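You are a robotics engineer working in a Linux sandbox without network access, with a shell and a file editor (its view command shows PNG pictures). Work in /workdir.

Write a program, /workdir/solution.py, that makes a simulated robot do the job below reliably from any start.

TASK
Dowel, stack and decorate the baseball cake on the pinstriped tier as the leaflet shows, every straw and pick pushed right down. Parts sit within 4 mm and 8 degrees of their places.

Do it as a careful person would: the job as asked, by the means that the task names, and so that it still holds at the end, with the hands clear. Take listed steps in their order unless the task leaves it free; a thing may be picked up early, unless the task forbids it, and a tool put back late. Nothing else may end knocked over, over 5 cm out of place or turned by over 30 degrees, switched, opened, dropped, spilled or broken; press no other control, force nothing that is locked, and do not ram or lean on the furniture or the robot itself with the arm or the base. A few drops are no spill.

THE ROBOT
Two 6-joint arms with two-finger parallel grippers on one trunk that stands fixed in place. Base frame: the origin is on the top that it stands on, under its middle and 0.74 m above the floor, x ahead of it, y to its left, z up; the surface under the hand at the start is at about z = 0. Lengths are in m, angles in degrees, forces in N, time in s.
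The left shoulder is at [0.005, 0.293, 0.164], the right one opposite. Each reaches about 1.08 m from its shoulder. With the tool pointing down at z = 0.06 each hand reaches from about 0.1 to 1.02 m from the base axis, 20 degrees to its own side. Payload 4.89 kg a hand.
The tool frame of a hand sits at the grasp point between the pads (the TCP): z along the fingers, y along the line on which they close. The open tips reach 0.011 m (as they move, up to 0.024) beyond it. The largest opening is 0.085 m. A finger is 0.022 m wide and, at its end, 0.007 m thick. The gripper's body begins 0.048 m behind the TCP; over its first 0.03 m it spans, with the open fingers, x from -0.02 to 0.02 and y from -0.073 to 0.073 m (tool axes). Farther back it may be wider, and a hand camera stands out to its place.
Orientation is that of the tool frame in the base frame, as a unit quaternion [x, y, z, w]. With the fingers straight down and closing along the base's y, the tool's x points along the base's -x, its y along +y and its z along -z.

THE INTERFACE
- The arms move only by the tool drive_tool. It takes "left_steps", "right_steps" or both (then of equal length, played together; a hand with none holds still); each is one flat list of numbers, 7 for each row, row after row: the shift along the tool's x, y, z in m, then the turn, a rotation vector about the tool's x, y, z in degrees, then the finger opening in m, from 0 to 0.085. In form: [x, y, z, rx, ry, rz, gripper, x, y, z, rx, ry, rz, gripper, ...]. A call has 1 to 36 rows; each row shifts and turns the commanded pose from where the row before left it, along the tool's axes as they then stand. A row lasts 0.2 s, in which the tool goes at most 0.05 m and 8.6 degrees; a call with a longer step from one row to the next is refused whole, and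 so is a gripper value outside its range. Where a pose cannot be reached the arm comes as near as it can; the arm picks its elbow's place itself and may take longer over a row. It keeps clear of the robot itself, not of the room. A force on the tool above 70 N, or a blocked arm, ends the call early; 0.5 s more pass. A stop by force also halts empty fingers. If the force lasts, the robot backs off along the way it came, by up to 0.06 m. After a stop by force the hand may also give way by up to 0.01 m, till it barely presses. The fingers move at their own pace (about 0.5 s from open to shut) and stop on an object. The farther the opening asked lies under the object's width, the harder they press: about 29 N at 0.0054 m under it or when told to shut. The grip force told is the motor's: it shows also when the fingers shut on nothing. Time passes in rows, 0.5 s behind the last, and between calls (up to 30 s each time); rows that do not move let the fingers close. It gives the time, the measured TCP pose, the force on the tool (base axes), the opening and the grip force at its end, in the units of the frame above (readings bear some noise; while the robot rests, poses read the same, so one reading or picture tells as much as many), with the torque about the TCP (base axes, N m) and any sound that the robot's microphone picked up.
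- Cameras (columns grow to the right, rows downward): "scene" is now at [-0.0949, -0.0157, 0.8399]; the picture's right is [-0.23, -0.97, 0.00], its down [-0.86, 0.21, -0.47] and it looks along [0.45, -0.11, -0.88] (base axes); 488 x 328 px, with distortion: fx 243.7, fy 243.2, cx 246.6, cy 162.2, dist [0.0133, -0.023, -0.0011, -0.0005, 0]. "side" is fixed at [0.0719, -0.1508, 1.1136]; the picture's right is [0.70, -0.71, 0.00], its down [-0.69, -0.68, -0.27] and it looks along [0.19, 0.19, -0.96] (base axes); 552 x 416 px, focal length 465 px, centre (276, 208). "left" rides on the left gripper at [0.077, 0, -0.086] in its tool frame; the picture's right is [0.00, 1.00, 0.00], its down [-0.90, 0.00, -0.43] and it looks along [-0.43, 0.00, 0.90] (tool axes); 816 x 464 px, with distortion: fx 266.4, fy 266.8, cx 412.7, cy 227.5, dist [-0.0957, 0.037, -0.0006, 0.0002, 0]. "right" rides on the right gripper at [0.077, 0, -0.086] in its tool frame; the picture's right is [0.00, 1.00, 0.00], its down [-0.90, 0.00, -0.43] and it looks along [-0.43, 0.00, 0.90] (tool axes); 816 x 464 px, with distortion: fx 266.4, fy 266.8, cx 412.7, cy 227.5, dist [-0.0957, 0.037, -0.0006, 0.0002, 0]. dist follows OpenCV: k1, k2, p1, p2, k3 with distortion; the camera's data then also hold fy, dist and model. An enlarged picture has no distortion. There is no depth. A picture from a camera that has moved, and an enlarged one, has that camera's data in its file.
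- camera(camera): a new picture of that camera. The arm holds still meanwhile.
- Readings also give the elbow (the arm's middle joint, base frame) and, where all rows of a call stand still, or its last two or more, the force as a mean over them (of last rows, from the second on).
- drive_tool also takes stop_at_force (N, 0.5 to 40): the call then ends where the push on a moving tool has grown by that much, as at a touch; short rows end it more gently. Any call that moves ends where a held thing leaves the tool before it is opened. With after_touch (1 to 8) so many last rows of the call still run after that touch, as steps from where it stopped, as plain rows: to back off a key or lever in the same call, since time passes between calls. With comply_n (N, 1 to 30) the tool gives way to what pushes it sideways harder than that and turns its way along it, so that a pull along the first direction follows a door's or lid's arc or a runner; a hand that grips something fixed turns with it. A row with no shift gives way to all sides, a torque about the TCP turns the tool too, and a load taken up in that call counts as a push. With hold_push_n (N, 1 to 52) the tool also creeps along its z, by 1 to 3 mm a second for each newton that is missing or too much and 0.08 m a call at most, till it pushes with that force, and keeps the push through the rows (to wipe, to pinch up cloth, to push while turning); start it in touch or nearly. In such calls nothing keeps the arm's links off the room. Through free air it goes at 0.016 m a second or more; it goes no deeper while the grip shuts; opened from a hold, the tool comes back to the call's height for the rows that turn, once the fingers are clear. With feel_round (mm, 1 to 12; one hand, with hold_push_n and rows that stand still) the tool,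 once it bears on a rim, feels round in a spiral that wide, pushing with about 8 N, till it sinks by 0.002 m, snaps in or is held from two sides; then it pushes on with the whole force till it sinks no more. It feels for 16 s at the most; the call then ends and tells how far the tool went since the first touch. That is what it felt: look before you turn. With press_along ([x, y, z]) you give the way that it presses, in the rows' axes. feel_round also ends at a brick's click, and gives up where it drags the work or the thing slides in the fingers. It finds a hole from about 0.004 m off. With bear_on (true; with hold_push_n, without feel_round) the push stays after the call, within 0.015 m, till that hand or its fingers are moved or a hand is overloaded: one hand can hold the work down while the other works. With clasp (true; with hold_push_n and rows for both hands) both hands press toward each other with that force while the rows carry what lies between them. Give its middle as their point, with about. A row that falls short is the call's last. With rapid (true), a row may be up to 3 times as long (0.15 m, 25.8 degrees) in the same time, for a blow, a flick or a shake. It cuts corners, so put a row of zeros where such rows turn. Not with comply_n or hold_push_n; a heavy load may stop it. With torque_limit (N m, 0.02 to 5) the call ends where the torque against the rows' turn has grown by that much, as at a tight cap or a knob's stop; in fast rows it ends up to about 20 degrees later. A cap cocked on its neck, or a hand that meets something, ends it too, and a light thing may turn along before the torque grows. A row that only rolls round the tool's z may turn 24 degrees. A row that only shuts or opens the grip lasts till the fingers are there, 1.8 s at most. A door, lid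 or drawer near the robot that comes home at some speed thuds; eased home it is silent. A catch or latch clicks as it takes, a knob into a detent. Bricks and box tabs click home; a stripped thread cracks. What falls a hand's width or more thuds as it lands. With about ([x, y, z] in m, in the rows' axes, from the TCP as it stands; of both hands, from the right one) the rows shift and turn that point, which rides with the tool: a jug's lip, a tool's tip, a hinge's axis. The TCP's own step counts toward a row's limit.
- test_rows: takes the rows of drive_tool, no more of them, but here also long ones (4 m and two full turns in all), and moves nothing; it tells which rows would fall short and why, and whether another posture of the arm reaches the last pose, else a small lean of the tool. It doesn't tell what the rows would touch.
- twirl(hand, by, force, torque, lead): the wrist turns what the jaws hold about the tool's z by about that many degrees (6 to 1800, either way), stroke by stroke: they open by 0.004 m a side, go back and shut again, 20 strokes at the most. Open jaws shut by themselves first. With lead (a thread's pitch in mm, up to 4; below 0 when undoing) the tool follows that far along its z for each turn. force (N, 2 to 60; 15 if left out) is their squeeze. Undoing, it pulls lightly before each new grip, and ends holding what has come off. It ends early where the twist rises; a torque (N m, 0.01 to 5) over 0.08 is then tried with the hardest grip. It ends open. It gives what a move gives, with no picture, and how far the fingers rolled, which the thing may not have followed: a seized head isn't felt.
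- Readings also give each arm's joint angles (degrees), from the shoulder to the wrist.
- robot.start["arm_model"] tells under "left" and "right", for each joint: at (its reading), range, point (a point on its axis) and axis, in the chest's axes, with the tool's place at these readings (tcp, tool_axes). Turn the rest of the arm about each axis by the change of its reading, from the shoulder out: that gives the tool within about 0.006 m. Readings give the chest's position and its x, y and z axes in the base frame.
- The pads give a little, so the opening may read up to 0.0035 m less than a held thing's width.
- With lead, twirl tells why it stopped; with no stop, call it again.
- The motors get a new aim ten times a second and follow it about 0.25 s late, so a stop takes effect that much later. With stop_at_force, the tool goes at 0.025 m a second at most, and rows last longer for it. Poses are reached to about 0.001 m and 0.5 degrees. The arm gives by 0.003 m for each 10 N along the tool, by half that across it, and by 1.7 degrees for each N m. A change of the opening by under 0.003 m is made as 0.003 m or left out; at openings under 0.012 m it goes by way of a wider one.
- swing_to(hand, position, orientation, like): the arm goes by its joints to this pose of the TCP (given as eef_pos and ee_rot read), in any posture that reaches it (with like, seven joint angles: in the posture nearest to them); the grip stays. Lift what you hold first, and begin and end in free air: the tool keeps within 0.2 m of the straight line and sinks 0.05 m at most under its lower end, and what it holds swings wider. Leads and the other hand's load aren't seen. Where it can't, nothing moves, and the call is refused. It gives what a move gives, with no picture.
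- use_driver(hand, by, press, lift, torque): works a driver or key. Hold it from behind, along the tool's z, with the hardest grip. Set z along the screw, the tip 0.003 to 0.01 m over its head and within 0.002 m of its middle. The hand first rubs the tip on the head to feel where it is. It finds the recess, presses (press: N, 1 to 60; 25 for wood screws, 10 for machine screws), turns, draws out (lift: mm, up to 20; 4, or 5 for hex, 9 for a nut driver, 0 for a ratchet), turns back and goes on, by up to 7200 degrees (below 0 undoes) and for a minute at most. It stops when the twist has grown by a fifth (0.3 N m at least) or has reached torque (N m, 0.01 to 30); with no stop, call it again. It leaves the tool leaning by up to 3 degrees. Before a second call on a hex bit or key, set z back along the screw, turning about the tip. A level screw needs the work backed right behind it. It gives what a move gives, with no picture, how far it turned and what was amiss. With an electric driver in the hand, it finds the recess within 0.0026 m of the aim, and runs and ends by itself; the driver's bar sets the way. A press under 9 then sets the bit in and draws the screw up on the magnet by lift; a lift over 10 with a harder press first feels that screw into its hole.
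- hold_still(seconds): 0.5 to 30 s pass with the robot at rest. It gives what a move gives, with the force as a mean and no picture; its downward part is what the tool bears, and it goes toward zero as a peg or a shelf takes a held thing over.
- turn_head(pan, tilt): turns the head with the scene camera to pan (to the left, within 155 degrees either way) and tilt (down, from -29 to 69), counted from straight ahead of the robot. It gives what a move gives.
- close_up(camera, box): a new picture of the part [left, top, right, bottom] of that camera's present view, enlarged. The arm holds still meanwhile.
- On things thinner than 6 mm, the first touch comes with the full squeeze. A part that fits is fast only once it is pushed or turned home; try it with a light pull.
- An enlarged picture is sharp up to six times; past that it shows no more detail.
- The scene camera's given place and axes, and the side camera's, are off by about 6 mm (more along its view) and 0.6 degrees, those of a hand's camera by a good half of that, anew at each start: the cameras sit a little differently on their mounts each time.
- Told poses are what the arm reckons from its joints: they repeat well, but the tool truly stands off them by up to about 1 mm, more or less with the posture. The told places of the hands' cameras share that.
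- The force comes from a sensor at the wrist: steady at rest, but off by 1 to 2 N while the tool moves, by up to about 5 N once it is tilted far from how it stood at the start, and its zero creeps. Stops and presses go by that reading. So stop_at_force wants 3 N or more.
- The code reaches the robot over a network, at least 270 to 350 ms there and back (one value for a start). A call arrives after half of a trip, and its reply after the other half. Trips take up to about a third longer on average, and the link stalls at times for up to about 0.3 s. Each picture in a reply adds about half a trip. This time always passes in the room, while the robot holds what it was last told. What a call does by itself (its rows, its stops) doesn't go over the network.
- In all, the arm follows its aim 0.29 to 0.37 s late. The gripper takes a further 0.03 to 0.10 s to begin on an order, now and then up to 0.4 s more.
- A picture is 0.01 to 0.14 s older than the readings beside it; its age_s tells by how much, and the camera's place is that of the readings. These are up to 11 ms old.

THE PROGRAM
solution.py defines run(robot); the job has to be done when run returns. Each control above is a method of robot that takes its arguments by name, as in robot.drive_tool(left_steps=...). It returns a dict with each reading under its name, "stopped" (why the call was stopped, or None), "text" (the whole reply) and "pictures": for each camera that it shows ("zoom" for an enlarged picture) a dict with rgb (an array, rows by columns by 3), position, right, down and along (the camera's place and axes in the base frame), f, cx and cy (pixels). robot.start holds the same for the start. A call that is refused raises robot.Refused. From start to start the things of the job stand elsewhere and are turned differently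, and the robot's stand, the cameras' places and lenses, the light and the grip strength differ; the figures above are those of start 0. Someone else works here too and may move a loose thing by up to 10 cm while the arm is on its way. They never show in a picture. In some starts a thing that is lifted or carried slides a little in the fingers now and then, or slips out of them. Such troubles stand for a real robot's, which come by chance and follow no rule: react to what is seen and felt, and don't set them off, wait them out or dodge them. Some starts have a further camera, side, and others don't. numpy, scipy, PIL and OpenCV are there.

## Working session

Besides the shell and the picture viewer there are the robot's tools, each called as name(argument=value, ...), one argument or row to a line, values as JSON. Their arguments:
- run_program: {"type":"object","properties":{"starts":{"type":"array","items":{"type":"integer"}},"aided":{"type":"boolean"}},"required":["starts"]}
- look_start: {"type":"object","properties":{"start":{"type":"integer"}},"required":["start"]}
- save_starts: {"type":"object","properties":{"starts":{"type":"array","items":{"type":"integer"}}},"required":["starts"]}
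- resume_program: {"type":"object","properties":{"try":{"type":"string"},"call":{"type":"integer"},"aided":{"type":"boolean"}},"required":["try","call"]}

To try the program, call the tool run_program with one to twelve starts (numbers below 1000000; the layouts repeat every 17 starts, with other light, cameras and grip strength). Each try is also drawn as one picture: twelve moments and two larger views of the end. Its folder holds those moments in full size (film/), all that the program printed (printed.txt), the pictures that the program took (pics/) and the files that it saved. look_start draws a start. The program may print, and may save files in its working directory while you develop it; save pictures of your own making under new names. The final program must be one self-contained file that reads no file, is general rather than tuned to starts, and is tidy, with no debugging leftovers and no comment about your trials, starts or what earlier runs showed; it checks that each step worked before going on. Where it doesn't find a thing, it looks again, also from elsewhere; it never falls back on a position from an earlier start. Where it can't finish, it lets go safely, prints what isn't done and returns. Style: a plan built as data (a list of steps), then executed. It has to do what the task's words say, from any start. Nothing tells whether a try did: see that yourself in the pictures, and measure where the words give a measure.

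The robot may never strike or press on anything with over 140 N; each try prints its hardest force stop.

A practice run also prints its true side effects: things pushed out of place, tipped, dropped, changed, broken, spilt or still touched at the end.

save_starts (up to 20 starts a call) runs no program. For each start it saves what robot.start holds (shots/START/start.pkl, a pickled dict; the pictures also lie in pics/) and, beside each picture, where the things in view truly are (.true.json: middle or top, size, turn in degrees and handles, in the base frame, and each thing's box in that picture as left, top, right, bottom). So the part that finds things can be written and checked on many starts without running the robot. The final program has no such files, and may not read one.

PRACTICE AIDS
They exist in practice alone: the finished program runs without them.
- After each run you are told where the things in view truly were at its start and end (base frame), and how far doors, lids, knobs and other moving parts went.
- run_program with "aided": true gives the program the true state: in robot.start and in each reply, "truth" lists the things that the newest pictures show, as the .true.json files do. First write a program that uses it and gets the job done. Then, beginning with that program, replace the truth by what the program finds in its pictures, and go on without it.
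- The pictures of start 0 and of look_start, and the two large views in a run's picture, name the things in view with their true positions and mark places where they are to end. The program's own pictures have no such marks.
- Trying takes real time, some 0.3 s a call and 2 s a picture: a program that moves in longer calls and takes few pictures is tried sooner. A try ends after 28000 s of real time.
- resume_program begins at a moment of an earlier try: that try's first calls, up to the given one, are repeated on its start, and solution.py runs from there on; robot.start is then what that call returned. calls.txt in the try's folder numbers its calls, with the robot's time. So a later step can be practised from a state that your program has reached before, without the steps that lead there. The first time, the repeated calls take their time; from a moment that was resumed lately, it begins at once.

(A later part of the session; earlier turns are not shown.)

```bash
cd /workdir; cat src/p2_kit.py src/p3_motion.py
```

```text
# ---------------------------------------------------------------- the kit

BASE_TOP, GRASS_TOP, BALL_TOP, RACK_TOP = 0.107, 0.062, 0.078, 0.04
TOPS = {'base': BASE_TOP, 'grass': GRASS_TOP, 'ball': BALL_TOP, 'rack': RACK_TOP}
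BALL_RADIUS, BALL_MIDDLE, GRASS_RADIUS = 0.046, 0.032, 0.058
PLATE_RADIUS, LYING_MIDDLE = 0.045, 0.0455      # the ball's board; its middle's height when it has toppled
RACK_SIZE = (0.189, 0.094)
ROD_HOLE, WIDE_HOLE, NARROW_HOLE, CHAMFER = 0.0068, 0.0063, 0.0033, 0.001


def ring(radius, angles):
    return [radius * toward(angle) for angle in angles]


# Holes in a tier's own frame, whose x points to the front of the cake.
STRAW_HOLES = ring(0.0431, (135, -135, 45, -45))
CANDLE_HOLES = ring(0.086, (0, 32, -32, 64, -64))
PENNANT_HOLES = ring(0.086, (-128, 128))
GRASS_HOLES = ring(0.031, (180, 60, -60))
SLOTS = [np.array([along, across, 0.0]) for across in (0.023, -0.023)
         for along in (-0.069, -0.023, 0.023, 0.069)]


@dataclass
class Stick:
    """A kind of upright part; heights count from its lower end."""
    length: float
    width: float        # between the pads
    pinches: tuple      # how far under its width the fingers are told to close, in turn, till they hold it
    stem: float         # radius of the lower end
    racked: float       # height of the lower end in the rack
    sink: float         # how deep it goes into its hole
    grip: float         # height of the TCP on it
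    coloured: list      # points that show its colour
    flat: int = 0       # 0: round; else the angle after which it looks the same again
    lean: float = 0.0   # how far its own weight tips its top over, in the play of a hole


def upright(low, high):
    return [(0, 0, z) for z in np.linspace(low, high, 6)]


# The first touch on a thing can come with the full squeeze, so on soft ones it has to be a light one.
FIRM, GENTLE = (0.005,), (0, 0.0004, 0.0004, 0.0008, 0.0008, 0.0012, 0.0012, 0.0016, 0.0022, 0.003)
FLAG_CLOTH = [(x, 0, 0.122 + z * (0.055 - x)) for x in (0.01, 0.02, 0.03, 0.04) for z in (0.0, 0.15)]
PENNANT = Stick(0.135, 0.006, GENTLE, 0.003, 0.004, 0.022, 0.133, FLAG_CLOTH, 360, lean=0.005)
STICKS = {
    'long straw': Stick(0.0945, 0.012, FIRM, 0.006, 0.02, 0.095, 0.0985, upright(0.05, 0.092)),
    'short straw': Stick(0.058, 0.012, FIRM, 0.006, 0.02, 0.058, 0.062, upright(0.036, 0.056)),
    'rod': Stick(0.187, 0.012, FIRM, 0.006, 0.005, 0.095, 0.18, upright(0.11, 0.183)),
    'candle': Stick(0.086, 0.013, FIRM, 0.003, 0.02, 0.022, 0.082, upright(0.05, 0.08)),
    'red pennant': PENNANT,
    'yellow pennant': PENNANT,
    'star': Stick(0.082, 0.008, GENTLE, 0.003, 0.02, 0.022, 0.076,
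                  [(x, 0, 0.062) for x in (-0.012, -0.006, 0, 0.006, 0.012)], 180),
}
RACKS = (['long straw'] * 4 + ['short straw'] * 3 + ['rod'],
         ['candle'] * 5 + ['red pennant', 'yellow pennant', 'star'])

# Rounded upright cylinders (x, y, radius, foot, top, rounding) that cover each thing.
FLAG = [(0.012, 0, 0.008, 0.11, 0.137, 0), (0.028, 0, 0.008, 0.118, 0.137, 0),
        (0.046, 0, 0.009, 0.125, 0.137, 0)]
SHAPES = {
    'base': [(0, 0, 0.101, 0, BASE_TOP, 0), (0, 0, 0.123, 0, 0.01, 0)],
    'grass': [(0, 0, GRASS_RADIUS, 0, GRASS_TOP, 0), (0, 0, 0.067, 0, 0.008, 0)],
    'ball': [(0, 0, 0.047, -0.015, 0.079, 0.047)],
    'toppled': [(0, 0, 0.056, -0.011, 0.102, 0.056)],
    'rack': [(slot[0], slot[1], 0.032, 0, RACK_TOP, 0) for slot in SLOTS],
    **{kind: [(0, 0, stick.width / 2, 0, stick.length, 0)] for kind, stick in STICKS.items()},
}
SHAPES['red pennant'] += FLAG
SHAPES['yellow pennant'] += FLAG
SHAPES['star'] += [(side * 0.013, 0, 0.008, 0.043, 0.072, 0) for side in (1, -1)]


@dataclass(eq=False)
class Thing:
    kind: str
    foot: np.ndarray
    yaw: float = 0.0
    on: 'Thing' = None          # the rack or tier that carries it
    toppled: np.ndarray = None  # where a lying ball's top points

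    @property
    def placed(self):
        return self.on is not None and self.on.kind != 'rack'

    def point(self, local, z=0.0):
        return self.foot + turn('z', self.yaw) @ np.asarray(local, float) + z * UP

    @property
    def top(self):
        return self.point((0, 0, TOPS[self.kind] if self.kind in TOPS else STICKS[self.kind].length))

    def posts(self):
        return [post(self.point((x, y, 0)), radius, self.foot[2] + top, self.foot[2] + foot, rounding)
                for x, y, radius, foot, top, rounding in SHAPES[self.kind if self.toppled is None else 'toppled']]

    def as_load(self, position, axes):
        """Balls that cover the thing, in the frame of a tool that holds it at this pose."""
        balls = []
        for x, y, radius, foot, top, _ in self.posts():
            half = min(radius, (top - foot) / 2)
            for z in np.linspace(foot + half, top - half, int((top - foot) / max(radius, 0.012)) + 1):
                balls.append((*(axes.T @ (np.array([x, y, z]) - position)), radius))
        return np.array(balls)


# ---------------------------------------------------------------- moving

def eased(effort):
    """Where the rows end along a path, given the rows that it needs up to each of its points."""
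    count = int(np.ceil(effort[-1])) + 2
    rise = np.arange(1, count + 1)
    speed = np.minimum(np.minimum(rise, rise[::-1]), 3)
    return np.interp(np.cumsum(speed) / speed.sum() * effort[-1], effort,
                     np.linspace(0, 1, len(effort)))


def rotation_between(a, b):
    """The turn from axes a to axes b, as a rotation vector in a's axes (degrees)."""
    return Rotation.from_matrix(np.swapaxes(a, -1, -2) @ b).as_rotvec(degrees=True)


class Hand:
    """One arm with its gripper and camera."""

    def __init__(self, rig, name):
        self.rig, self.name, self.arm = rig, name, Arm(name)
        self.opening = float(np.clip(self.width, 0, 0.085))
        self.held = self.load = self.hold = None
        self.mount = np.zeros(6)
        self.grey = None

    def _read(self, key):
        return np.array(self.rig.state[f'{self.name}_{key}'], float)

    position = property(lambda self: self._read('eef_pos'))
    axes = property(lambda self: Rotation.from_quat(self._read('ee_rot')).as_matrix())
    joints = property(lambda self: np.delete(self._read('joint angles'), 2))
    force = property(lambda self: self._read('wrist_force'))
    width = property(lambda self: float(self._read('grip_width')))
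    squeeze = property(lambda self: float(self._read('grasp_force')))
    gripping = property(lambda self: self.squeeze > 1.3 and self.width > 0.0025)
    partner = property(lambda self: next(h for h in self.rig.hands if h is not self))
    held_foot = property(lambda self: self.position + self.axes @ self.hold)

    def take(self, thing):
        """Notes that the thing now rides with this hand."""
        self.held, self.load = thing, thing.as_load(self.position, self.axes)
        self.note_foot(thing.foot)

    def note_foot(self, foot):
        self.hold = self.axes.T @ (foot - self.position)

    def release(self, opening):
        self.held = self.load = None
        self.grip(opening)

    def obstacle(self, joints=None):
        """The arm as balls, for the other arm to avoid."""
        centres, radii, _ = self.arm.body(self.joints if joints is None else joints,
                                          self.opening, self.load)
        return centres.reshape(-1, 3), np.tile(radii, len(centres))

    def space(self, ignore=(), partner=True):
        posts = [p for thing in self.rig.things if thing not in (*ignore, self.held) for p in thing.posts()]
        return Space(self.arm, self.rig.room, posts + [self.partner.arm.column()],
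                     self.partner.obstacle() if partner else None)

    def between(self, position, axes, shares):
        """Rows (position, axes, opening) at these shares of the straight way to a pose."""
        origin, first = self.position, self.axes
        twist = rotation_between(first, axes)
        return [(origin + share * (position - origin),
                 first @ Rotation.from_rotvec(share * twist, degrees=True).as_matrix(), self.opening)
                for share in shares]

    def along(self, path):
        """Rows that follow a list of postures."""
        rows = []
        for a, b in zip(path, path[1:]):
            dense = np.linspace(a, b, 120)
            positions, axes = self.arm.poses(dense)
            steps = np.maximum.reduce([
                np.linalg.norm(np.diff(positions, axis=0), axis=1) / 0.045,
                np.linalg.norm(rotation_between(axes[:-1], axes[1:]), axis=1) / 8,
                np.full(119, abs(b - a).max() / 119 / 9 + 1e-9)])
            shares = eased(np.r_[0, np.cumsum(steps)])
            rows += [(*pose, self.opening) for pose in zip(*self.arm.poses(a + np.outer(shares, b - a)))]
        return rows

    def follow(self, rows, settle=2, **options):
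        """Drives through the rows; gives why it stopped early, or None."""
        return self.rig.drive({self: rows + rows[-1:] * settle}, **options)

    def line(self, position, axes=None, step=0.03, **options):
        axes = self.axes if axes is None else axes
        effort = max(np.linalg.norm(position - self.position) / step,
                     np.linalg.norm(rotation_between(self.axes, axes)) / 6, 1e-6)
        return self.follow(self.between(position, axes, eased(np.array([0, effort]))), **options)

    def check(self, stopped):
        """Raises if the held thing is gone, or if more than its sliding has stopped the move."""
        if self.held and not self.gripping:
            raise Trouble(f'the {self.held.kind} has slipped out')
        if stopped and 'left the tool' not in stopped:
            raise Trouble(stopped)

    def go(self, position, axes=None, step=0.03, **options):
        """Goes along a straight line through free air."""
        for _ in range(4):
            stopped = self.line(position, axes, step, **options)
            self.check(stopped)
            if not stopped:
                return

    def rise(self, height, step=0.03):
        self.go(self.position + height * UP, step=step)

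    def feel(self, position, axes=None, step=0.001, force=3):
        """Goes toward a place till it is there or touches something; tells whether it touched."""
        for _ in range(4):
            stopped = self.line(position, axes, step, stop_at_force=force)
            if not stopped or 'left the tool' not in stopped:
                break
            self.check(stopped)
        return bool(stopped)

    def way_to(self, joints, ignore=(), partner=True):
        return self.space(ignore, partner).route(self.joints, joints, self.opening, self.load)

    def travel(self, joints, ignore=(), shoo=True):
        """Goes to a posture by a free way; with `shoo` the other arm makes way if it has to."""
        for _ in range(4):
            path, slack = self.way_to(joints, ignore)
            if shoo and slack < -0.003:
                alone, better = self.way_to(joints, ignore, partner=False)
                if better > slack + 0.002:
                    self.partner.make_way(densely(alone)[::-3])
                    path, slack = self.way_to(joints, ignore)
            if path is None:
                raise OutOfReach(f'no free way for the {self.name} arm')
            self.check(self.follow(self.along(path)))
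            if np.linalg.norm(self.arm.poses(joints)[0][0] - self.position) < 0.004:
                return
        raise Trouble(f'the {self.name} arm falls short of its goal')

    def grip(self, opening):
        self.opening = float(opening)
        return self.follow([(self.position, self.axes, self.opening)], settle=1)

    def rest_postures(self):
        grid = itertools.product(range(-60, 101, 16), (-50, -35, -20, -5, 10), (30, 55, 80, 105, 125))
        joints = np.array([(q1, q2, q3, q2 + q3, 90, np.clip(self.joints[5], -90, 90))
                           for q1, q2, q3 in grid], float)
        positions = self.arm.poses(joints)[0]
        reach = np.linalg.norm((positions * self.arm.mirror - Arm.SHOULDER)[:, :2], axis=1)
        ahead = Arm.UPPER * np.sin(np.radians(joints[:, 1])) + Arm.FORE * np.sin(np.radians(joints[:, 3]))
        return joints[(positions[:, 2] > 0.38) & (reach > 0.2) & (ahead > 0.04)]

    def make_way(self, postures):
        """Moves clear of these postures of the other arm, if it is in their way."""
        self.keep_clear(*self.partner.obstacle(postures))

    def keep_clear(self, *needed):
        """Goes to a rest posture away from these balls (centres, radii), if the arm is near them."""
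        def room_left(joints):
            centres, radii, _ = self.arm.body(joints, self.opening)
            return np.array([gap_between(c, radii, *needed).min() for c in centres])

        now = room_left(self.joints)[0]
        if now > 0.06:
            return
        space, rests = self.space(), self.rest_postures()
        floor = np.minimum(space.gaps(self.joints, self.opening)[0], 0.015) - 0.001
        rests = rests[(space.gaps(rests, self.opening) >= floor).all(1)]
        rests = rests[space.shoulder_gap(self.joints[0], rests[:, 0]) >= min(floor[HOUSING], 0.005)]
        room = room_left(rests)
        merit = np.minimum(room, 0.06) * 10 + np.minimum(room, 0.15) - abs(rests - self.joints).max(1) * 5e-4
        for index in [i for i in np.argsort(-merit) if room[i] > now + 0.005][:8]:
            path, _ = self.way_to(rests[index])
            if path is not None:
                self.check(self.follow(self.along(path)))
                return


class Rig:
    """The robot, its newest readings, and what it knows of the bench."""

    def __init__(self, robot):
        self.robot, self.state = robot, dict(robot.start)
        self.room, self.things = Room(), []
        self.wide_views, self.mistaken, self.barred_ways = [], [], []
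        self.tightness = 0
        self.lenses = robot.start['pictures']
        self.left, self.right = self.hands = Hand(self, 'left'), Hand(self, 'right')

    def call(self, control, **arguments):
        try:
            reply = getattr(self.robot, control)(**arguments)
        except self.robot.Refused as refusal:
            raise Trouble(f'{control} refused: {refusal}') from refusal
        self.state.update(reply)
        assert self.state['time_s'] < DEV.get('limit', 2400), 'time limit'  # dev
        return reply

    def drive(self, moves, **options):
        """Plays rows of poses for one hand or both; gives why it stopped early, or None."""
        count, steps = max(map(len, moves.values())), {}
        for hand, rows in moves.items():
            position, axes, steps[hand] = hand.position, hand.axes, []
            for goal, goal_axes, opening in rows + rows[-1:] * (count - len(rows)):
                steps[hand].append([*(axes.T @ (goal - position)),
                                    *rotation_between(axes, goal_axes), opening])
                position, axes = goal, goal_axes
        for first in range(0, count, 36):
            chunk = {f'{hand.name}_steps': np.round(rows[first:first + 36], 6).ravel().tolist()
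                     for hand, rows in steps.items()}
            stopped = self.call('drive_tool', **chunk, **options)['stopped']
            if stopped:
                return stopped
        return None

    def give_berth(self, berth):
        for hand in self.hands:
            hand.arm.berth = berth

    def all(self, kind, placed=None):
        return [t for t in self.things if t.kind == kind and placed in (None, t.placed)]

    def riders(self, thing):
        """Everything that the thing carries."""
        return [r for t in self.things if t.on is thing for r in (t, *self.riders(t))]

    def shift(self, thing, seen):
        """Notes that the thing, with all that it carries, stands as seen."""
        old, twist = thing.foot, seen.yaw - thing.yaw
        for moved in (thing, *self.riders(thing)):
            moved.foot = seen.foot + turn('z', twist) @ (moved.foot - old)
            moved.yaw += twist
        thing.toppled = seen.toppled

    def note_fall(self, tier, place, seat):
        """Notes where to look for a tier that fell at this place: on its seat if over the rod, else on the bench."""
        threaded = apart(place, seat.foot) < 0.012
        tier.foot, tier.on = (seat.top, seat) if threaded else (at_height(place, 0.0), None)

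    def the(self, kind):
        found = self.all(kind)
        if not found:
            raise Trouble(f'the {kind} has not been found')
        return found[0]


# ---------------------------------------------------------------- choosing how to stand

ROUND_YAWS = np.arange(0.0, 360.0, 10.0)
TILTS = tuple((0, pitch) for pitch in (0, -8, 8, -16, 16, -24, 24, -32, 32))


@dataclass
class Visit:
    """An upright stroke of the tool, with what the camera has to see from its top."""
    spot: np.ndarray            # TCP at the lower end
    rise: float
    opening: float
    sights: list                # points that must be in view from the top
    ignore: list = field(default_factory=list)
    onto: Thing = None          # the finger tips may come right down to this thing
    aside: float = 0.0          # the TCP stands this far from the spot toward the camera's side
    back: float = 0.0           # and this far back along the fingers
    unseen: list = ()           # further things that do not count as hiding the sights

    def tcp(self, axes):
        return self.spot + self.aside * unit(axes[..., 0] * [1, 1, 0]) - self.back * axes[..., 2]

    def postures(self, arm, axes):
        """Joint angles by orientation and level."""
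        levels = self.tcp(axes)[:, None] + np.outer(np.linspace(0, self.rise, 3), UP)
        return arm.solve(levels.reshape(-1, 3), np.repeat(axes, 3, axis=0)).reshape(len(axes), 3, 6)

    def costs(self, hand, axes, partner=True):
        """For each orientation: 0 with room to spare, rising as it gets tight; inf if blocked."""
        joints = self.postures(hand.arm, axes)
        space = hand.space(self.ignore, partner)
        shoulder = space.shoulder_gap(hand.joints[0], joints[:, 0, 0])
        if self.onto:
            space = hand.space([*self.ignore, self.onto], partner)
            space.posts += [(x, y, r, foot, top - 0.016, 0) for x, y, r, foot, top, _ in self.onto.posts()]
        gap = space.gaps(joints.reshape(-1, 6), self.opening).reshape(len(axes), 3, -1).min(1)
        gap[:, HOUSING] = np.minimum(gap[:, HOUSING], shoulder)
        cost = ((np.maximum(0.015 - gap, 0) / 0.005) ** 2).sum(1)
        cost += np.maximum(30 - joints[:, :, 2].min(1), 0) / 10
        cost += np.maximum(abs(joints[:, :, 5]).max(1) - 155, 0) / 10
        cost[(gap < LEAST_GAP + 0.0005).any(1)] = np.inf
        space = hand.space([*self.ignore, *self.unseen], partner)
        for index in np.flatnonzero(np.isfinite(cost)):
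            camera = self.tcp(axes[index]) + self.rise * UP + axes[index] @ CAMERA
            if not in_sight(space, joints[index, -1], camera, self.sights):
                cost[index] += 8
        return np.where(np.isfinite(cost), cost, np.inf)


def in_sight(space, joints, camera, targets):
    """Whether neither a thing nor an arm stands between the camera and the targets."""
    if not len(targets):
        return True
    rays = np.concatenate([np.linspace(camera, target, 24)[2:-2] for target in targets])
    centres, radii, groups = space.arm.body(joints, 0.0)
    arms = [(centres[0, groups <= UPPER_ARM], radii[groups <= UPPER_ARM])]
    arms += [space.other] if space.other is not None else []
    return (gap_to_posts(rays, space.posts).min() > 0.004
            and all(gap_between(rays, 0.0, *balls).min() > 0.005 for balls in arms))


@dataclass
class Job:
    """Taking a thing and setting it down, with the ways to hold the tool that suit it."""
    pick: Visit
    place: Visit
    yaws: tuple = tuple(ROUND_YAWS)     # of the tool when it takes the thing
    turns: list = None                  # from there to setting it down; None for any
    tilts: tuple = TILTS                # about the tool's x and y, the smallest first
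    yaw_costs: tuple = 0.0
    lean: tuple = (0.0, 0.0, 0.0)       # a further turn on the way, as a rotation vector in the base frame (rad)

    def pick_axes(self, tilt):
        return np.array([fingers_down(yaw) for yaw in self.yaws]) @ turn('xy', tilt)

    def place_axes(self, tilt):
        yaws = ROUND_YAWS if self.turns is None else np.add.outer(self.turns, self.yaws).ravel()
        return Rotation.from_rotvec(self.lean).as_matrix() @ replace(self, yaws=yaws).pick_axes(tilt)


@dataclass
class Stance:
    """How one hand does a job."""
    job: Job
    hand: Hand
    cost: float
    pick_axes: np.ndarray
    place_axes: np.ndarray

    picking = property(lambda self: self.job.pick.postures(self.hand.arm, self.pick_axes[None])[0])
    placing = property(lambda self: self.job.place.postures(self.hand.arm, self.place_axes[None])[0])


def best_stance(hand, job, partner):
    """The hand's cheapest stance for the job, or None."""
    best = None
    for tilt in job.tilts:
        tilt_cost = np.hypot(*tilt) / 12
        if best and best.cost <= tilt_cost:
            break
        pick_axes = job.pick_axes(tilt)
        pick_cost = job.pick.costs(hand, pick_axes, partner) + job.yaw_costs
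        if not np.isfinite(pick_cost).any():
            continue
        place_axes = job.place_axes(tilt)
        cost = pick_cost[:, None] + job.place.costs(hand, place_axes, partner) + tilt_cost
        if job.turns is not None:
            cost[np.tile(np.eye(len(job.yaws)) == 0, len(job.turns))] = np.inf
        rolls = [np.nan_to_num(visit.postures(hand.arm, axes)[:, 0, 5])
                 for visit, axes in ((job.pick, pick_axes), (job.place, place_axes))]
        cost += (abs(rolls[0] - hand.joints[5])[:, None] + abs(rolls[0][:, None] - rolls[1])) / 400
        i, j = np.unravel_index(np.argmin(cost), cost.shape)
        if np.isfinite(cost[i, j]) and (best is None or cost[i, j] < best.cost):
            best = Stance(job, hand, cost[i, j], pick_axes[i], place_axes[j])
    return best


def least_cost(rig, job):
    stances = filter(None, (best_stance(hand, job, partner=False) for hand in rig.hands))
    return min((stance.cost for stance in stances), default=np.inf)


def choose_stance(rig, job):
    """Chooses the hand and its stance, and has the other arm make way for it."""
    stances = filter(None, (best_stance(hand, job, partner=False) for hand in rig.hands))
    for stance in sorted(stances, key=lambda s: s.cost + 3 * s.hand.arm.distance(job.pick.spot)):
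        hand, picking, placing = stance.hand, stance.picking, stance.placing
        hand.partner.make_way(np.concatenate([picking, placing, np.linspace(picking[-1], placing[-1], 8),
                                              np.linspace(hand.joints, picking[-1], 6)]))
        stance = best_stance(hand, job, partner=True)
        if stance and hand.way_to(stance.picking[-1], partner=False)[0] is not None:
            note('stance', hand.name, round(stance.cost, 1), round(np.degrees(np.arccos(min(1, -stance.pick_axes[2, 2])))))  # dev
            return stance
    raise OutOfReach('no arm can get there')
```

```bash
cd /workdir; cat src/p6_survey.py src/p9m_room.py src/p9z_plan.py src/dev.py e27.py e28.py
```

```text
# ---------------------------------------------------------------- the survey

LOOK = {'base': (0.27, 0.125), 'grass': (0.22, 0.075), 'ball': (0.2, 0.06), 'rack': (0.3, 0.16)}


def glance(rig):
    """Wide pictures of the bench, for which the hands only rise and tilt."""
    views = [View(rig.lenses[hand.name], hand) for hand in rig.hands]
    moves = {}
    for hand in rig.hands:
        wrist = at_height(hand.position - Arm.TOOL * hand.axes[:, 2], 0.62)
        axes = fingers_down(180, np.clip(100 * (wrist[0] - 0.34), -20, 32))
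        joints = hand.arm.solve(wrist + Arm.TOOL * axes[:, 2], axes)[0]
        if np.isfinite(joints).all():
            rows = hand.along([hand.joints, joints])
            moves[hand] = rows + rows[-1:] * 2
    if moves:
        rig.drive(moves)
    for hand in rig.hands:
        view = picture(hand)
        keepv(view, 'glance_' + hand.name)  # dev
        view.grey = hand.grey = view.measure_grey()
        views[rig.hands.index(hand)].grey = hand.grey
        views.append(view)
    return views


def candidates(rig, views, kind):
    """Likely places of a kind of thing in wide pictures, where nothing else is known to stand."""
    found = [match for view in views for match in
             hints(view, kind, np.array([0.38, view.origin[1], 0]), (0.3, 0.56), 3)]
    taken = [thing for thing in rig.things if thing.kind in TOPS]
    taken += [thing for thing in rig.mistaken if thing.kind == kind]
    kept = []
    for _, thing in sorted(found, key=lambda match: -match[0]):
        if all(apart(thing.foot, other.foot) > 0.08 + 0.06 * (other.kind == 'base') for other in taken + kept):
            kept.append(thing)
    return kept


def add_findings(rig, views):
    """Adds what the pictures show of the things that are not known yet."""
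    for kind in ('base', 'grass'):
        if not rig.all(kind):
            rig.things += candidates(rig, views, kind)[:1]
    wanted = [kinds for kinds in RACKS if not rig.all(kinds[0])]
    for rack in candidates(rig, views, 'rack') if wanted else []:
        for kinds in wanted:
            fit, sticks = max((read_rack([view], rack, kinds) for view in views), key=lambda read: read[0])
            if fit > 0.7 and not rig.all(kinds[0]):
                rig.things += [rack, *sticks]
    if not rig.all('ball'):
        rig.things += candidates(rig, views, 'ball')[:1]
    rig.wide_views += views
    bound_room(rig)
    find_wall(rig)


def bound_room(rig):
    """Counts the bench beyond the things of the job as taken."""
    room, points = rig.room, []
    for thing in rig.things:
        points += [(x + r, y + r) for x, y, r, *_ in thing.posts() if thing.kind != 'ball']
    if points:
        far, left = np.max(points, axis=0)
        room.leaflet_foot, room.neighbour = far + 0.002, left + 0.025
        room.leaflet_end = min(thing.foot[1] for thing in rig.things if thing.kind in TOPS) + 0.08


def missing(rig):
    return [kind for kind in (*TOPS, RACKS[0][0], RACKS[1][0]) if not rig.all(kind)]


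def other_viewpoints(rig, around):
    """Wide pictures from one place after another, the nearest first."""
    room = rig.room
    spots = [np.array([x, y, 0.05]) for x in (0.28, 0.48) for y in np.arange(-0.75, 0.4, 0.22) if room.right_wall + 0.1 < y]
    if room.leaflet_end > room.right_wall:
        spots.append(np.array([0.64, (room.right_wall + room.leaflet_end) / 2, 0.05]))
    for spot in sorted(spots, key=lambda spot: apart(spot, around)):
        try:
            hand = go_and_look(rig.hands, spot, 0.42, ignore=rig.things)
        except Trouble:
            continue
        yield picture(hand)


def find_wall(rig):
    start = min([rig.right.position[1] - 0.03] + [y - r for thing in rig.things for _, y, r, *_ in thing.posts()])
    gap = first_line(rig.wide_views, edge(np.array([0.2, start, 0]), np.array([0.45, start, 0]), 40),
                     np.array([0.0, -1.0, 0.0]), 0.45)
    rig.room.right_wall = start - (0.06 if gap is None else gap - 0.015)


def find_leaflet(rig):
    """Moves the limits of the free bench out to the leaflet's foot and its right end."""
    room, base = rig.room, rig.the('base')
    hand = go_and_look(rig.hands, np.array([room.leaflet_foot + 0.03, base.foot[1], 0.03]), 0.4,
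                       yaws=np.arange(150.0, 211, 10), ignore=rig.things)
    view = picture(hand)
    keepv(view, 'leaflet')  # dev
    start = np.array([room.leaflet_foot - 0.01, base.foot[1], 0])
    gap = first_line([view], edge(start, start + [0, 0.25, 0], 40), np.array([1.0, 0.0, 0.0]), 0.2)
    if gap is not None:
        room.leaflet_foot = start[0] + gap - 0.003
        start = np.array([start[0] + gap, base.foot[1] - 0.17, 0])
        gap = first_faint_line(view, start, start + [0.1, 0, 0.2], np.array([0.0, 1.0, 0.0]), 0.15)
        room.leaflet_end = start[1] + gap - 0.005


def calibrate(hand):
    """Finds how the hand's camera sits, from the base tier's holes as seen from three sides."""
    base, views = hand.rig.the('base'), []
    for yaw, distance, tilt in ((180, 0.33, 1), (60, 0.22, 19), (300, 0.22, 11)):
        with suppress(Trouble):
            go_and_look([hand], base.top, distance, yaw + np.arange(-40.0, 41, 10),
                        sorted(LOOK_TILTS, key=lambda other: abs(other - tilt)))
            views.append(close_up(hand, base.top, 0.115))
            keepv(views[-1], 'cal_' + hand.name)  # dev
    mount = fit_mount(views, base)
    if mount is None:
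        examine([hand], base)
        raise Trouble(f'the {hand.name} camera could not be checked against the base tier')
    hand.mount = mount
    note('mount', hand.name, (mount[:3] * 1000).round(1), np.degrees(mount[3:]).round(2))  # dev


def measure(rig, view, thing, reach):
    """The thing as a picture places it within `reach` of where it was, or None."""
    stacked = any(rider.kind in TOPS for rider in rig.riders(thing))
    score, seen = search(view, thing.kind, thing.foot, reach, stacked)[0]
    note('measure', thing.kind, round(score, 2), ((seen.foot - thing.foot)[:2] * 1000).round())  # dev
    if score < SURE[thing.kind]:
        if thing.toppled is None:
            return None
        score, seen = fit_lying_ball(view, thing.foot)
        return seen if score > SURE['toppled'] else None
    seen.yaw = thing.yaw + wrap(seen.yaw - thing.yaw, YAW_SEARCH[thing.kind][0])
    if thing.kind == 'rack':
        return fit_rack(view, seen)
    seen = fit_tier(view, seen, filled=[turn('z', -thing.yaw) @ (rider.foot - thing.foot) for rider in rig.things
                                        if rider.on is thing and (stacked or 'straw' not in rider.kind)])
    if seen and thing.kind == 'ball':
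        seen.yaw = fit_ball_yaw(view, seen)
    return seen


def lying_hints(rig, view, others):
    """Likely places of a toppled ball on the open bench, as (score, thing)."""
    def open_to_view(ball):
        sight = np.linspace(ball.foot + LYING_MIDDLE * UP, view.origin, 12)
        posts = [p for other in others for p in other.posts()]
        return ball.foot[0] > 0.15 and rig.room.gap(sight).min() > -0.01 and gap_to_posts(sight[:1], posts)[0] > 0.025

    pale = [ball for score, ball in search_ball(view, at_height(view.origin, 0), 0.4, 10)
            if score > 0.25 and open_to_view(ball)]
    fits = sorted((fit_lying_ball(view, ball.foot) for ball in pale[:3]), key=lambda fit: -fit[0])
    return [(score, ball) for score, ball in fits if score > SURE['toppled'] and open_to_view(ball)]


def relocate(rig, thing, hand, ruled_out):
    """Looks over the bench for a thing that is not where it was: from here, then from elsewhere."""
    views = itertools.chain([picture(hand)], other_viewpoints(rig, thing.foot))
    stacked = any(rider.kind in TOPS for rider in rig.riders(thing))
    others = [other for other in rig.things if other is not thing and other.on is None] + ruled_out
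    for reach, view in zip((0.2, 0.2, 0.3, 0.3, 0.4, 0.4, 0.4, 0.4), views):
        keepv(view, 'relocate')  # dev
        found = hints(view, thing.kind, at_height(thing.foot, 0), reach, 2, stacked)
        for _, seen in found + (lying_hints(rig, view, others) if thing.kind == 'ball' else []):
            if all(apart(seen.foot, other.foot) > 0.08 for other in others):
                seen.yaw = thing.yaw + wrap(seen.yaw - thing.yaw, YAW_SEARCH[thing.kind][0])
                rig.shift(thing, seen)
                thing.on = None
                return
    raise Trouble(f'the {thing.kind} cannot be found again')


def reread_rack(rig, view, rack):
    """Corrects where the rack's sticks stand and face, for the kinds that a close picture shows clearly."""
    sticks = rig.riders(rack)
    read = read_rack([view], rack, [stick.kind for stick in sticks])[1]
    unclear = {seen.kind for seen in read if likeness([view], seen) < 0.6}
    note('unclear', unclear)  # dev
    for stick, seen in zip(sticks, read):
        if stick.kind not in unclear:
            stick.foot, stick.yaw = seen.foot, seen.yaw


def inspect(hands, thing):
    """Takes a close look at a tier or a rack and notes where it stands; gives whether it was there, and the hand."""
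    rig, (distance, margin) = hands[0].rig, LOOK[thing.kind]
    hand = go_and_look(hands, thing.top, distance, ignore=[thing, *rig.riders(thing)])
    view = close_up(hand, thing.top, margin if thing.toppled is None else 1.5 * margin)
    keepv(view, 'examine_' + thing.kind)  # dev
    seen = measure(rig, view, thing, 0.025)
    if seen:
        rig.shift(thing, seen)
        if thing.kind == 'rack':
            reread_rack(rig, view, thing)
    return bool(seen), hand


def examine(hands, thing):
    """Inspects a tier or a rack, and looks for it elsewhere if it has gone."""
    ruled_out = []
    for attempt in range(4):
        there, hand = inspect(hands, thing)
        if there:
            return
        if attempt and thing.toppled is not None:
            ruled_out.append(replace(thing))
        relocate(hand.rig, thing, hand, ruled_out)
    raise Trouble(f'the {thing.kind} cannot be made out')


def find_the_rest(rig):
    """Looks from one place after another till nothing is missing."""
    views = other_viewpoints(rig, at_height((0.4, rig.room.right_wall + 0.2), 0))
    while missing(rig):
        view = next(views, None)
        if view is None:
            rig.mistaken.clear()
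            raise Trouble('not found: ' + ', '.join(missing(rig)))
        keepv(view, 'elsewhere')  # dev
        add_findings(rig, [view])
    note('found', *['%s %s %d' % (t.kind, t.foot[:2].round(3), t.yaw) for t in rig.things if t.kind in TOPS])  # dev


def find_things(rig):
    add_findings(rig, glance(rig))
    find_the_rest(rig)


def check_cameras(rig):
    for hand in rig.hands:
        calibrate(hand)


def measure_things(rig):
    """Takes a close look at each thing; what does not bear it is looked for elsewhere."""
    find_the_rest(rig)
    for thing in sorted((t for t in rig.things if t.kind in TOPS), key=lambda t: -t.foot[1]):
        try:
            examine(rig.hands, thing)
        except OutOfReach:
            continue
        except Trouble:
            rig.mistaken.append(thing)
            rig.things = [other for other in rig.things if thing not in (other, other.on)]
            raise
    bound_room(rig)
    find_leaflet(rig)
    note('measured', *['%s %s %.1f' % (t.kind, t.foot[:2].round(4), t.yaw) for t in rig.things if t.kind in TOPS], rig.room)  # dev


# ---------------------------------------------------------------- making room

BOARD_RADIUS, PUSH_RADIUS, PUSH_HEIGHT, PUSH_OPENING = 0.123, 0.131, 0.0275, 0.03
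TOO_TIGHT = 16


def rehearse(rig, steps, spot):
    """The costs of as many of the steps in a row as the arms could do with the cake at this spot."""
    base, saved = rig.the('base'), [replace(thing) for thing in rig.things]
    rig.shift(base, replace(base, foot=spot))
    costs = list(itertools.takewhile(lambda cost: cost < TOO_TIGHT,
                                     (step.rehearse(rig, *step.arguments) for step in steps)))
    for thing, was in zip(rig.things, saved):
        vars(thing).update(vars(was))
    return costs


def way_is_free(rig, spot):
    """Whether the cake's board can slide straight to this spot."""
    base, room = rig.the('base'), rig.room
    posts = [p for thing in rig.things if thing not in (base, *rig.riders(base)) for p in thing.posts()]
    way = np.linspace(base.foot, spot, 12) + 0.005 * UP
    gaps = np.minimum.reduce([gap_to_posts(way, posts + MAST + [hand.arm.column() for hand in rig.hands]),
                              room.leaflet_foot - way[:, 0], way[:, 1] - room.right_wall,
                              room.neighbour - way[:, 1]]) - BOARD_RADIUS
    return gaps.min() > min(0.008, gaps[0] - 0.001)


def push_job(rig, spot):
    """The fingers stand behind the board, leaning away from the cake."""
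    base = rig.the('base')
    behind_board = -(PUSH_RADIUS + 0.014) * unit(spot - base.foot)
    return Job(Visit(base.foot + behind_board + 0.042 * UP, 0.16, PUSH_OPENING, []),
               Visit(spot + behind_board + 0.042 * UP, 0.16, PUSH_OPENING, [], [base, *rig.riders(base)]),
               [heading(behind_board)], [0], tilts=((0, -6),))


def slide_cake(rig, spot):
    base = rig.the('base')
    way, stance = unit(spot - base.foot), choose_stance(rig, push_job(rig, spot))
    hand, axes, start = stance.hand, stance.pick_axes, stance.job.pick.spot
    hand.opening = PUSH_OPENING
    hand.travel(stance.picking[-1])
    try:
        hand.go(start, axes, step=0.008, stop_at_force=6)
        hand.go(at_height(start, PUSH_HEIGHT), axes, step=0.002, stop_at_force=4)
        if hand.position[2] > PUSH_HEIGHT + 0.003:
            raise Trouble('the fingers do not get down beside the board')
        hand.go(at_height(spot - PUSH_RADIUS * way, PUSH_HEIGHT), axes, step=0.003, stop_at_force=30)
    except Trouble:
        rig.barred_ways.append(way)
        raise
    finally:
        pushed = max((hand.position - base.foot) @ way + PUSH_RADIUS, 0)
        note('pushed', pushed, hand.force, hand.position)  # dev
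        rig.shift(base, replace(base, foot=base.foot + pushed * way))
        hand.go(hand.position - 0.014 * way * (pushed > 0) + 0.005 * UP, step=0.005)
        hand.rise(stance.job.place.rise)
    examine(rig.hands, base)


def make_room(rig, steps):
    """If the cake stands too near a shoulder for the next step, slides it to where most steps can be done."""
    foot = rig.the('base').foot
    if rehearse(rig, steps[:1], foot):
        return
    ticks = np.arange(-0.165, 0.17, 0.015)
    shifts = [np.array([x, y, 0]) for x in ticks for y in ticks if 0.02 < np.hypot(x, y) < 0.17]
    spots = [foot + shift for shift in shifts if all(unit(shift) @ way < 0.995 for way in rig.barred_ways)]
    rehearsals = [(spot, rehearse(rig, steps, spot)) for spot in spots
                  if way_is_free(rig, spot) and least_cost(rig, push_job(rig, spot)) < TOO_TIGHT]
    merits = [(sum(TOO_TIGHT + 4 - cost for cost in costs) - 200 * apart(spot, foot), spot)
              for spot, costs in rehearsals if costs]
    note('room', len(merits))  # dev
    if merits:
        slide_cake(rig, max(merits, key=lambda pair: pair[0])[1])


# ---------------------------------------------------------------- the plan

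@dataclass
class Step:
    name: str
    perform: callable
    rehearse: callable = None
    arguments: tuple = ()
    concerns: tuple = ()        # what is looked at anew before another attempt
    attempts: int = 4
    vital: bool = True          # whether the later steps build on it
    berth: float = 0.0          # more room for the shoulders while places are only roughly known


def stick_steps(kind, tier, holes, turn=0.0):
    return [Step(f'{kind} {number}' if len(holes) > 1 else kind, set_stick, rehearse_stick,
                 (Seat(kind, tier, hole, turn),), (kind, 'base', tier), vital=kind in RACKS[0])
            for number, hole in enumerate(holes, 1)]


PLAN = [
    Step('finding the parts', find_things, attempts=2, berth=0.003),
    Step('checking the cameras', check_cameras, berth=0.003),
    Step('measuring the parts', measure_things, berth=0.002),
    *stick_steps('long straw', 'base', STRAW_HOLES),
    *stick_steps('rod', 'base', [np.zeros(3)]),
    Step('grass tier', stack_grass, rehearse_grass, concerns=('base', 'grass'), attempts=8),
    *stick_steps('short straw', 'grass', GRASS_HOLES),
    Step('ball', stack_ball, rehearse_ball, concerns=('base', 'ball'), attempts=8),
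    *stick_steps('candle', 'base', CANDLE_HOLES),
    *stick_steps('red pennant', 'base', PENNANT_HOLES[:1], -90),
    *stick_steps('yellow pennant', 'base', PENNANT_HOLES[1:], 90),
    *stick_steps('star', 'ball', [np.zeros(3)], 90),
]


def let_go(rig):
    """Sets down whatever a hand still holds, on what lies under it."""
    for hand in rig.hands:
        if hand.held and hand.gripping:
            hand.feel(at_height(hand.position, 0.03), step=0.002)
        if hand.held:
            hand.release(min(hand.width + 0.02, 0.085))
            hand.rise(0.05)


def review(rig, kinds):
    """Looks anew at these tiers, and at the racks of these sticks."""
    for kind in dict.fromkeys(kinds):
        things = rig.all(kind) if kind in TOPS else [stick.on for stick in rig.all(kind, placed=False)]
        for thing in things[:1]:
            try:
                examine(rig.hands, thing)
            except Trouble as trouble:
                print(trouble)


def clear_hands(rig):
    """Lets go, and takes any hand that is near the cake up and away."""
    let_go(rig)
    for hand, base in itertools.product(rig.hands, rig.all('base')):
        hand.keep_clear(base.foot + np.outer((0.05, 0.15, 0.25), UP), np.full(3, 0.14))


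def achieve(rig, steps):
    """Tries the first of the steps till it has worked; tells whether it has."""
    step = steps[0]
    rig.give_berth(step.berth)
    for attempt in range(step.attempts):
        note('==', step.name)  # dev
        try:
            let_go(rig)
            if attempt:
                review(rig, step.concerns)
            if step.rehearse:
                make_room(rig, steps)
            step.perform(rig, *step.arguments)
            save_world(rig, 'w_' + step.name.replace(' ', '_'))  # dev
            return True
        except Trouble as trouble:
            print(f'{step.name}: {trouble}')
            note('TROUBLE', trouble)  # dev
            if isinstance(trouble, OutOfReach):
                rig.give_berth(step.berth - 0.003)
    return False


def run(robot):
    rig = Rig(robot)
    DEV['rig'] = rig  # dev
    left_to_do = list(PLAN)
    left_to_do = DEV.get('resume', lambda rig, steps: steps)(rig, left_to_do)  # dev
    left_out = []
    while left_to_do:
        if achieve(rig, left_to_do):
            left_to_do.pop(0)
        elif left_to_do[0].vital:
            break
        else:
            left_out.append(left_to_do.pop(0))
    try:
        clear_hands(rig)
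    except Trouble as trouble:
        print(f'clearing the hands: {trouble}')
    undone = [step.name for step in left_out + left_to_do]
    print('not done: ' + ', '.join(undone) if undone else 'done')


import pickle, time
np.set_printoptions(precision=4, suppress=True, linewidth=170, legacy='1.25')
DEV = dict(n=0, rig=None, log=None)
def note(*a):
    if DEV['log'] is None: DEV['log'] = open('log.txt', 'w')
    print('%4.0f' % (DEV['rig'].state['time_s'] if DEV['rig'] else 0), *a, file=DEV['log'], flush=True)
def tr(rig, *names):
    t = rig.state.get('truth') or []
    t = t['things'] if isinstance(t, dict) else t
    return [x for x in t if any(n in x['name'] for n in names)]
def brief(ts): return ' '.join('%s%s y%s t%s z%s' % (t['name'][:4], t['centre'], t['yaw'], t['tilt'], t['foot_top_z']) for t in ts)
def keepv(view, name, **more):
    d = {k: x for k, x in view.__dict__.items() if k not in ('tones', '_logs')}; d['rgb'] = cv2.imencode('.png', view.rgb[:, :, ::-1])[1]
    DEV['n'] += 1
    pickle.dump(dict(view=d, truth=DEV['rig'] and DEV['rig'].state.get('truth'), **more), open('%03d_%s.pkl' % (DEV['n'], name.replace(' ', '_')), 'wb'))
def save_world(rig, name):
    ts = rig.things
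    pickle.dump(dict(things=[(t.kind, t.foot, t.yaw, ts.index(t.on) if t.on else None) for t in ts], room=astuple(rig.room), lenses={k: dict(p, rgb=np.array(p['rgb'].shape)) for k, p in rig.lenses.items() if k in ('left', 'right')},
                     hands=[(h.mount, h.grey, h.opening) for h in rig.hands], time=rig.state['time_s']), open(name + '.world', 'wb'))
def load_world(rig, w):
    rig.things = [Thing(k, np.array(f), y) for k, f, y, _ in w['things']]
    for t, x in zip(rig.things, w['things']): t.on = None if x[3] is None else rig.things[x[3]]
    rig.room = Room(*(np.delete(w['room'], 1) if len(w['room']) == 5 else w['room'])); rig.lenses = {k: dict(p, rgb=np.zeros(p['rgb'], np.uint8) if p['rgb'].ndim == 1 else p['rgb']) for k, p in w['lenses'].items()}
    for h, x in zip(rig.hands, w['hands']): h.mount, h.grey, h.opening = x
def run(robot):
    robot.start.setdefault('pictures', {})
    rig = Rig(robot); DEV['rig'] = rig; load_world(rig, pickle.loads(WORLD))
    DEV['limit'] = rig.state['time_s'] + 260
    hand, ball = rig.right, rig.the('ball')
    hand.grip(BALL_OPENING); hand.rise(0.08)
    mid = ball.foot + BALL_MIDDLE * UP; up = ball.foot + 0.062 * UP
    best = None
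    for yaw in ROUND_YAWS:
        for a, b in ((-35, 40), (35, -40)):
            A, B = fingers_down(yaw, a), fingers_down(yaw, b)
            q = np.concatenate([hand.arm.solve(mid - 0.024 * A[:, 2], A), hand.arm.solve(up - 0.024 * B[:, 2], B), hand.arm.solve(mid + 0.1 * UP - 0.024 * A[:, 2], A)])
            g = hand.space([ball]).gaps(q, 0.085).min()
            top = B @ A.T @ UP
            merit = min(g, 0.01) * 100 + 0.3 * top @ toward(50)
            if best is None or merit > best[0]: best = (merit, g, A, B, top)
    _, g, A, B, top = best
    note('topple', g, top)
    hand.travel(hand.arm.solve(mid + 0.1 * UP - 0.024 * A[:, 2], A)[0])
    hand.go(behind(ball.top, A, BALL_GRIP) + BALL_LOOK * UP, A, step=0.01); sight_ball(hand, ball)
    hand.go(behind(ball.top, A, BALL_GRIP + 0.012), A, step=0.005)
    pinch_ball(hand, A, ball); hand.rise(0.035, step=0.01)
    for s in (0.25, 0.5, 0.75, 1):
        C = A @ Rotation.from_rotvec(s * rotation_between(A, B), degrees=True).as_matrix()
        hand.go(up + 0.005 * UP - 0.024 * C[:, 2], C)
    hand.feel(hand.position - 0.02 * UP); leave_ball(hand)
    ball.toppled = -UP; ball.foot = np.array([0.585, -0.525, 0]); DEV['watch'] = True
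    try:
        stand_ball_up(rig, ball)
    except Trouble as t: note('TROUBLE', t)
def run(robot):
    robot.start.setdefault('pictures', {})
    rig = Rig(robot); DEV['rig'] = rig; load_world(rig, pickle.loads(WORLD))
    DEV['limit'] = rig.state['time_s'] + 230
    hand, ball = rig.right, rig.the('ball')
    hand.grip(BALL_OPENING); hand.rise(0.08)
    mid = ball.foot + BALL_MIDDLE * UP; up = ball.foot + 0.062 * UP
    best = None
    for yaw in ROUND_YAWS:
        for a, b in ((-35, 40), (35, -40)):
            A, B = fingers_down(yaw, a), fingers_down(yaw, b)
            q = np.concatenate([hand.arm.solve(mid - 0.024 * A[:, 2], A), hand.arm.solve(up - 0.024 * B[:, 2], B), hand.arm.solve(mid + 0.1 * UP - 0.024 * A[:, 2], A)])
            g = hand.space([ball]).gaps(q, 0.085).min()
            top = B @ A.T @ UP
            merit = min(g, 0.01) * 100 + 0.3 * top @ toward(-55)
            if best is None or merit > best[0]: best = (merit, g, A, B, top)
    _, g, A, B, top = best
    note('topple', g, top)
    hand.travel(hand.arm.solve(mid + 0.1 * UP - 0.024 * A[:, 2], A)[0])
    hand.go(behind(ball.top, A, BALL_GRIP) + BALL_LOOK * UP, A, step=0.01); sight_ball(hand, ball)
    hand.go(behind(ball.top, A, BALL_GRIP + 0.012), A, step=0.005)
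    pinch_ball(hand, A, ball); hand.rise(0.035, step=0.01)
    for s in (0.25, 0.5, 0.75, 1):
        C = A @ Rotation.from_rotvec(s * rotation_between(A, B), degrees=True).as_matrix()
        hand.go(up + 0.005 * UP - 0.024 * C[:, 2], C)
    hand.feel(hand.position - 0.02 * UP); leave_ball(hand)
    ball.toppled = -UP; ball.foot = at_height(mid + 0.06 * unit(at_height(top, 0)), 0); DEV['watch'] = True
    try:
        stand_ball_up(rig, ball)
    except Trouble as t: note('TROUBLE', t)
```

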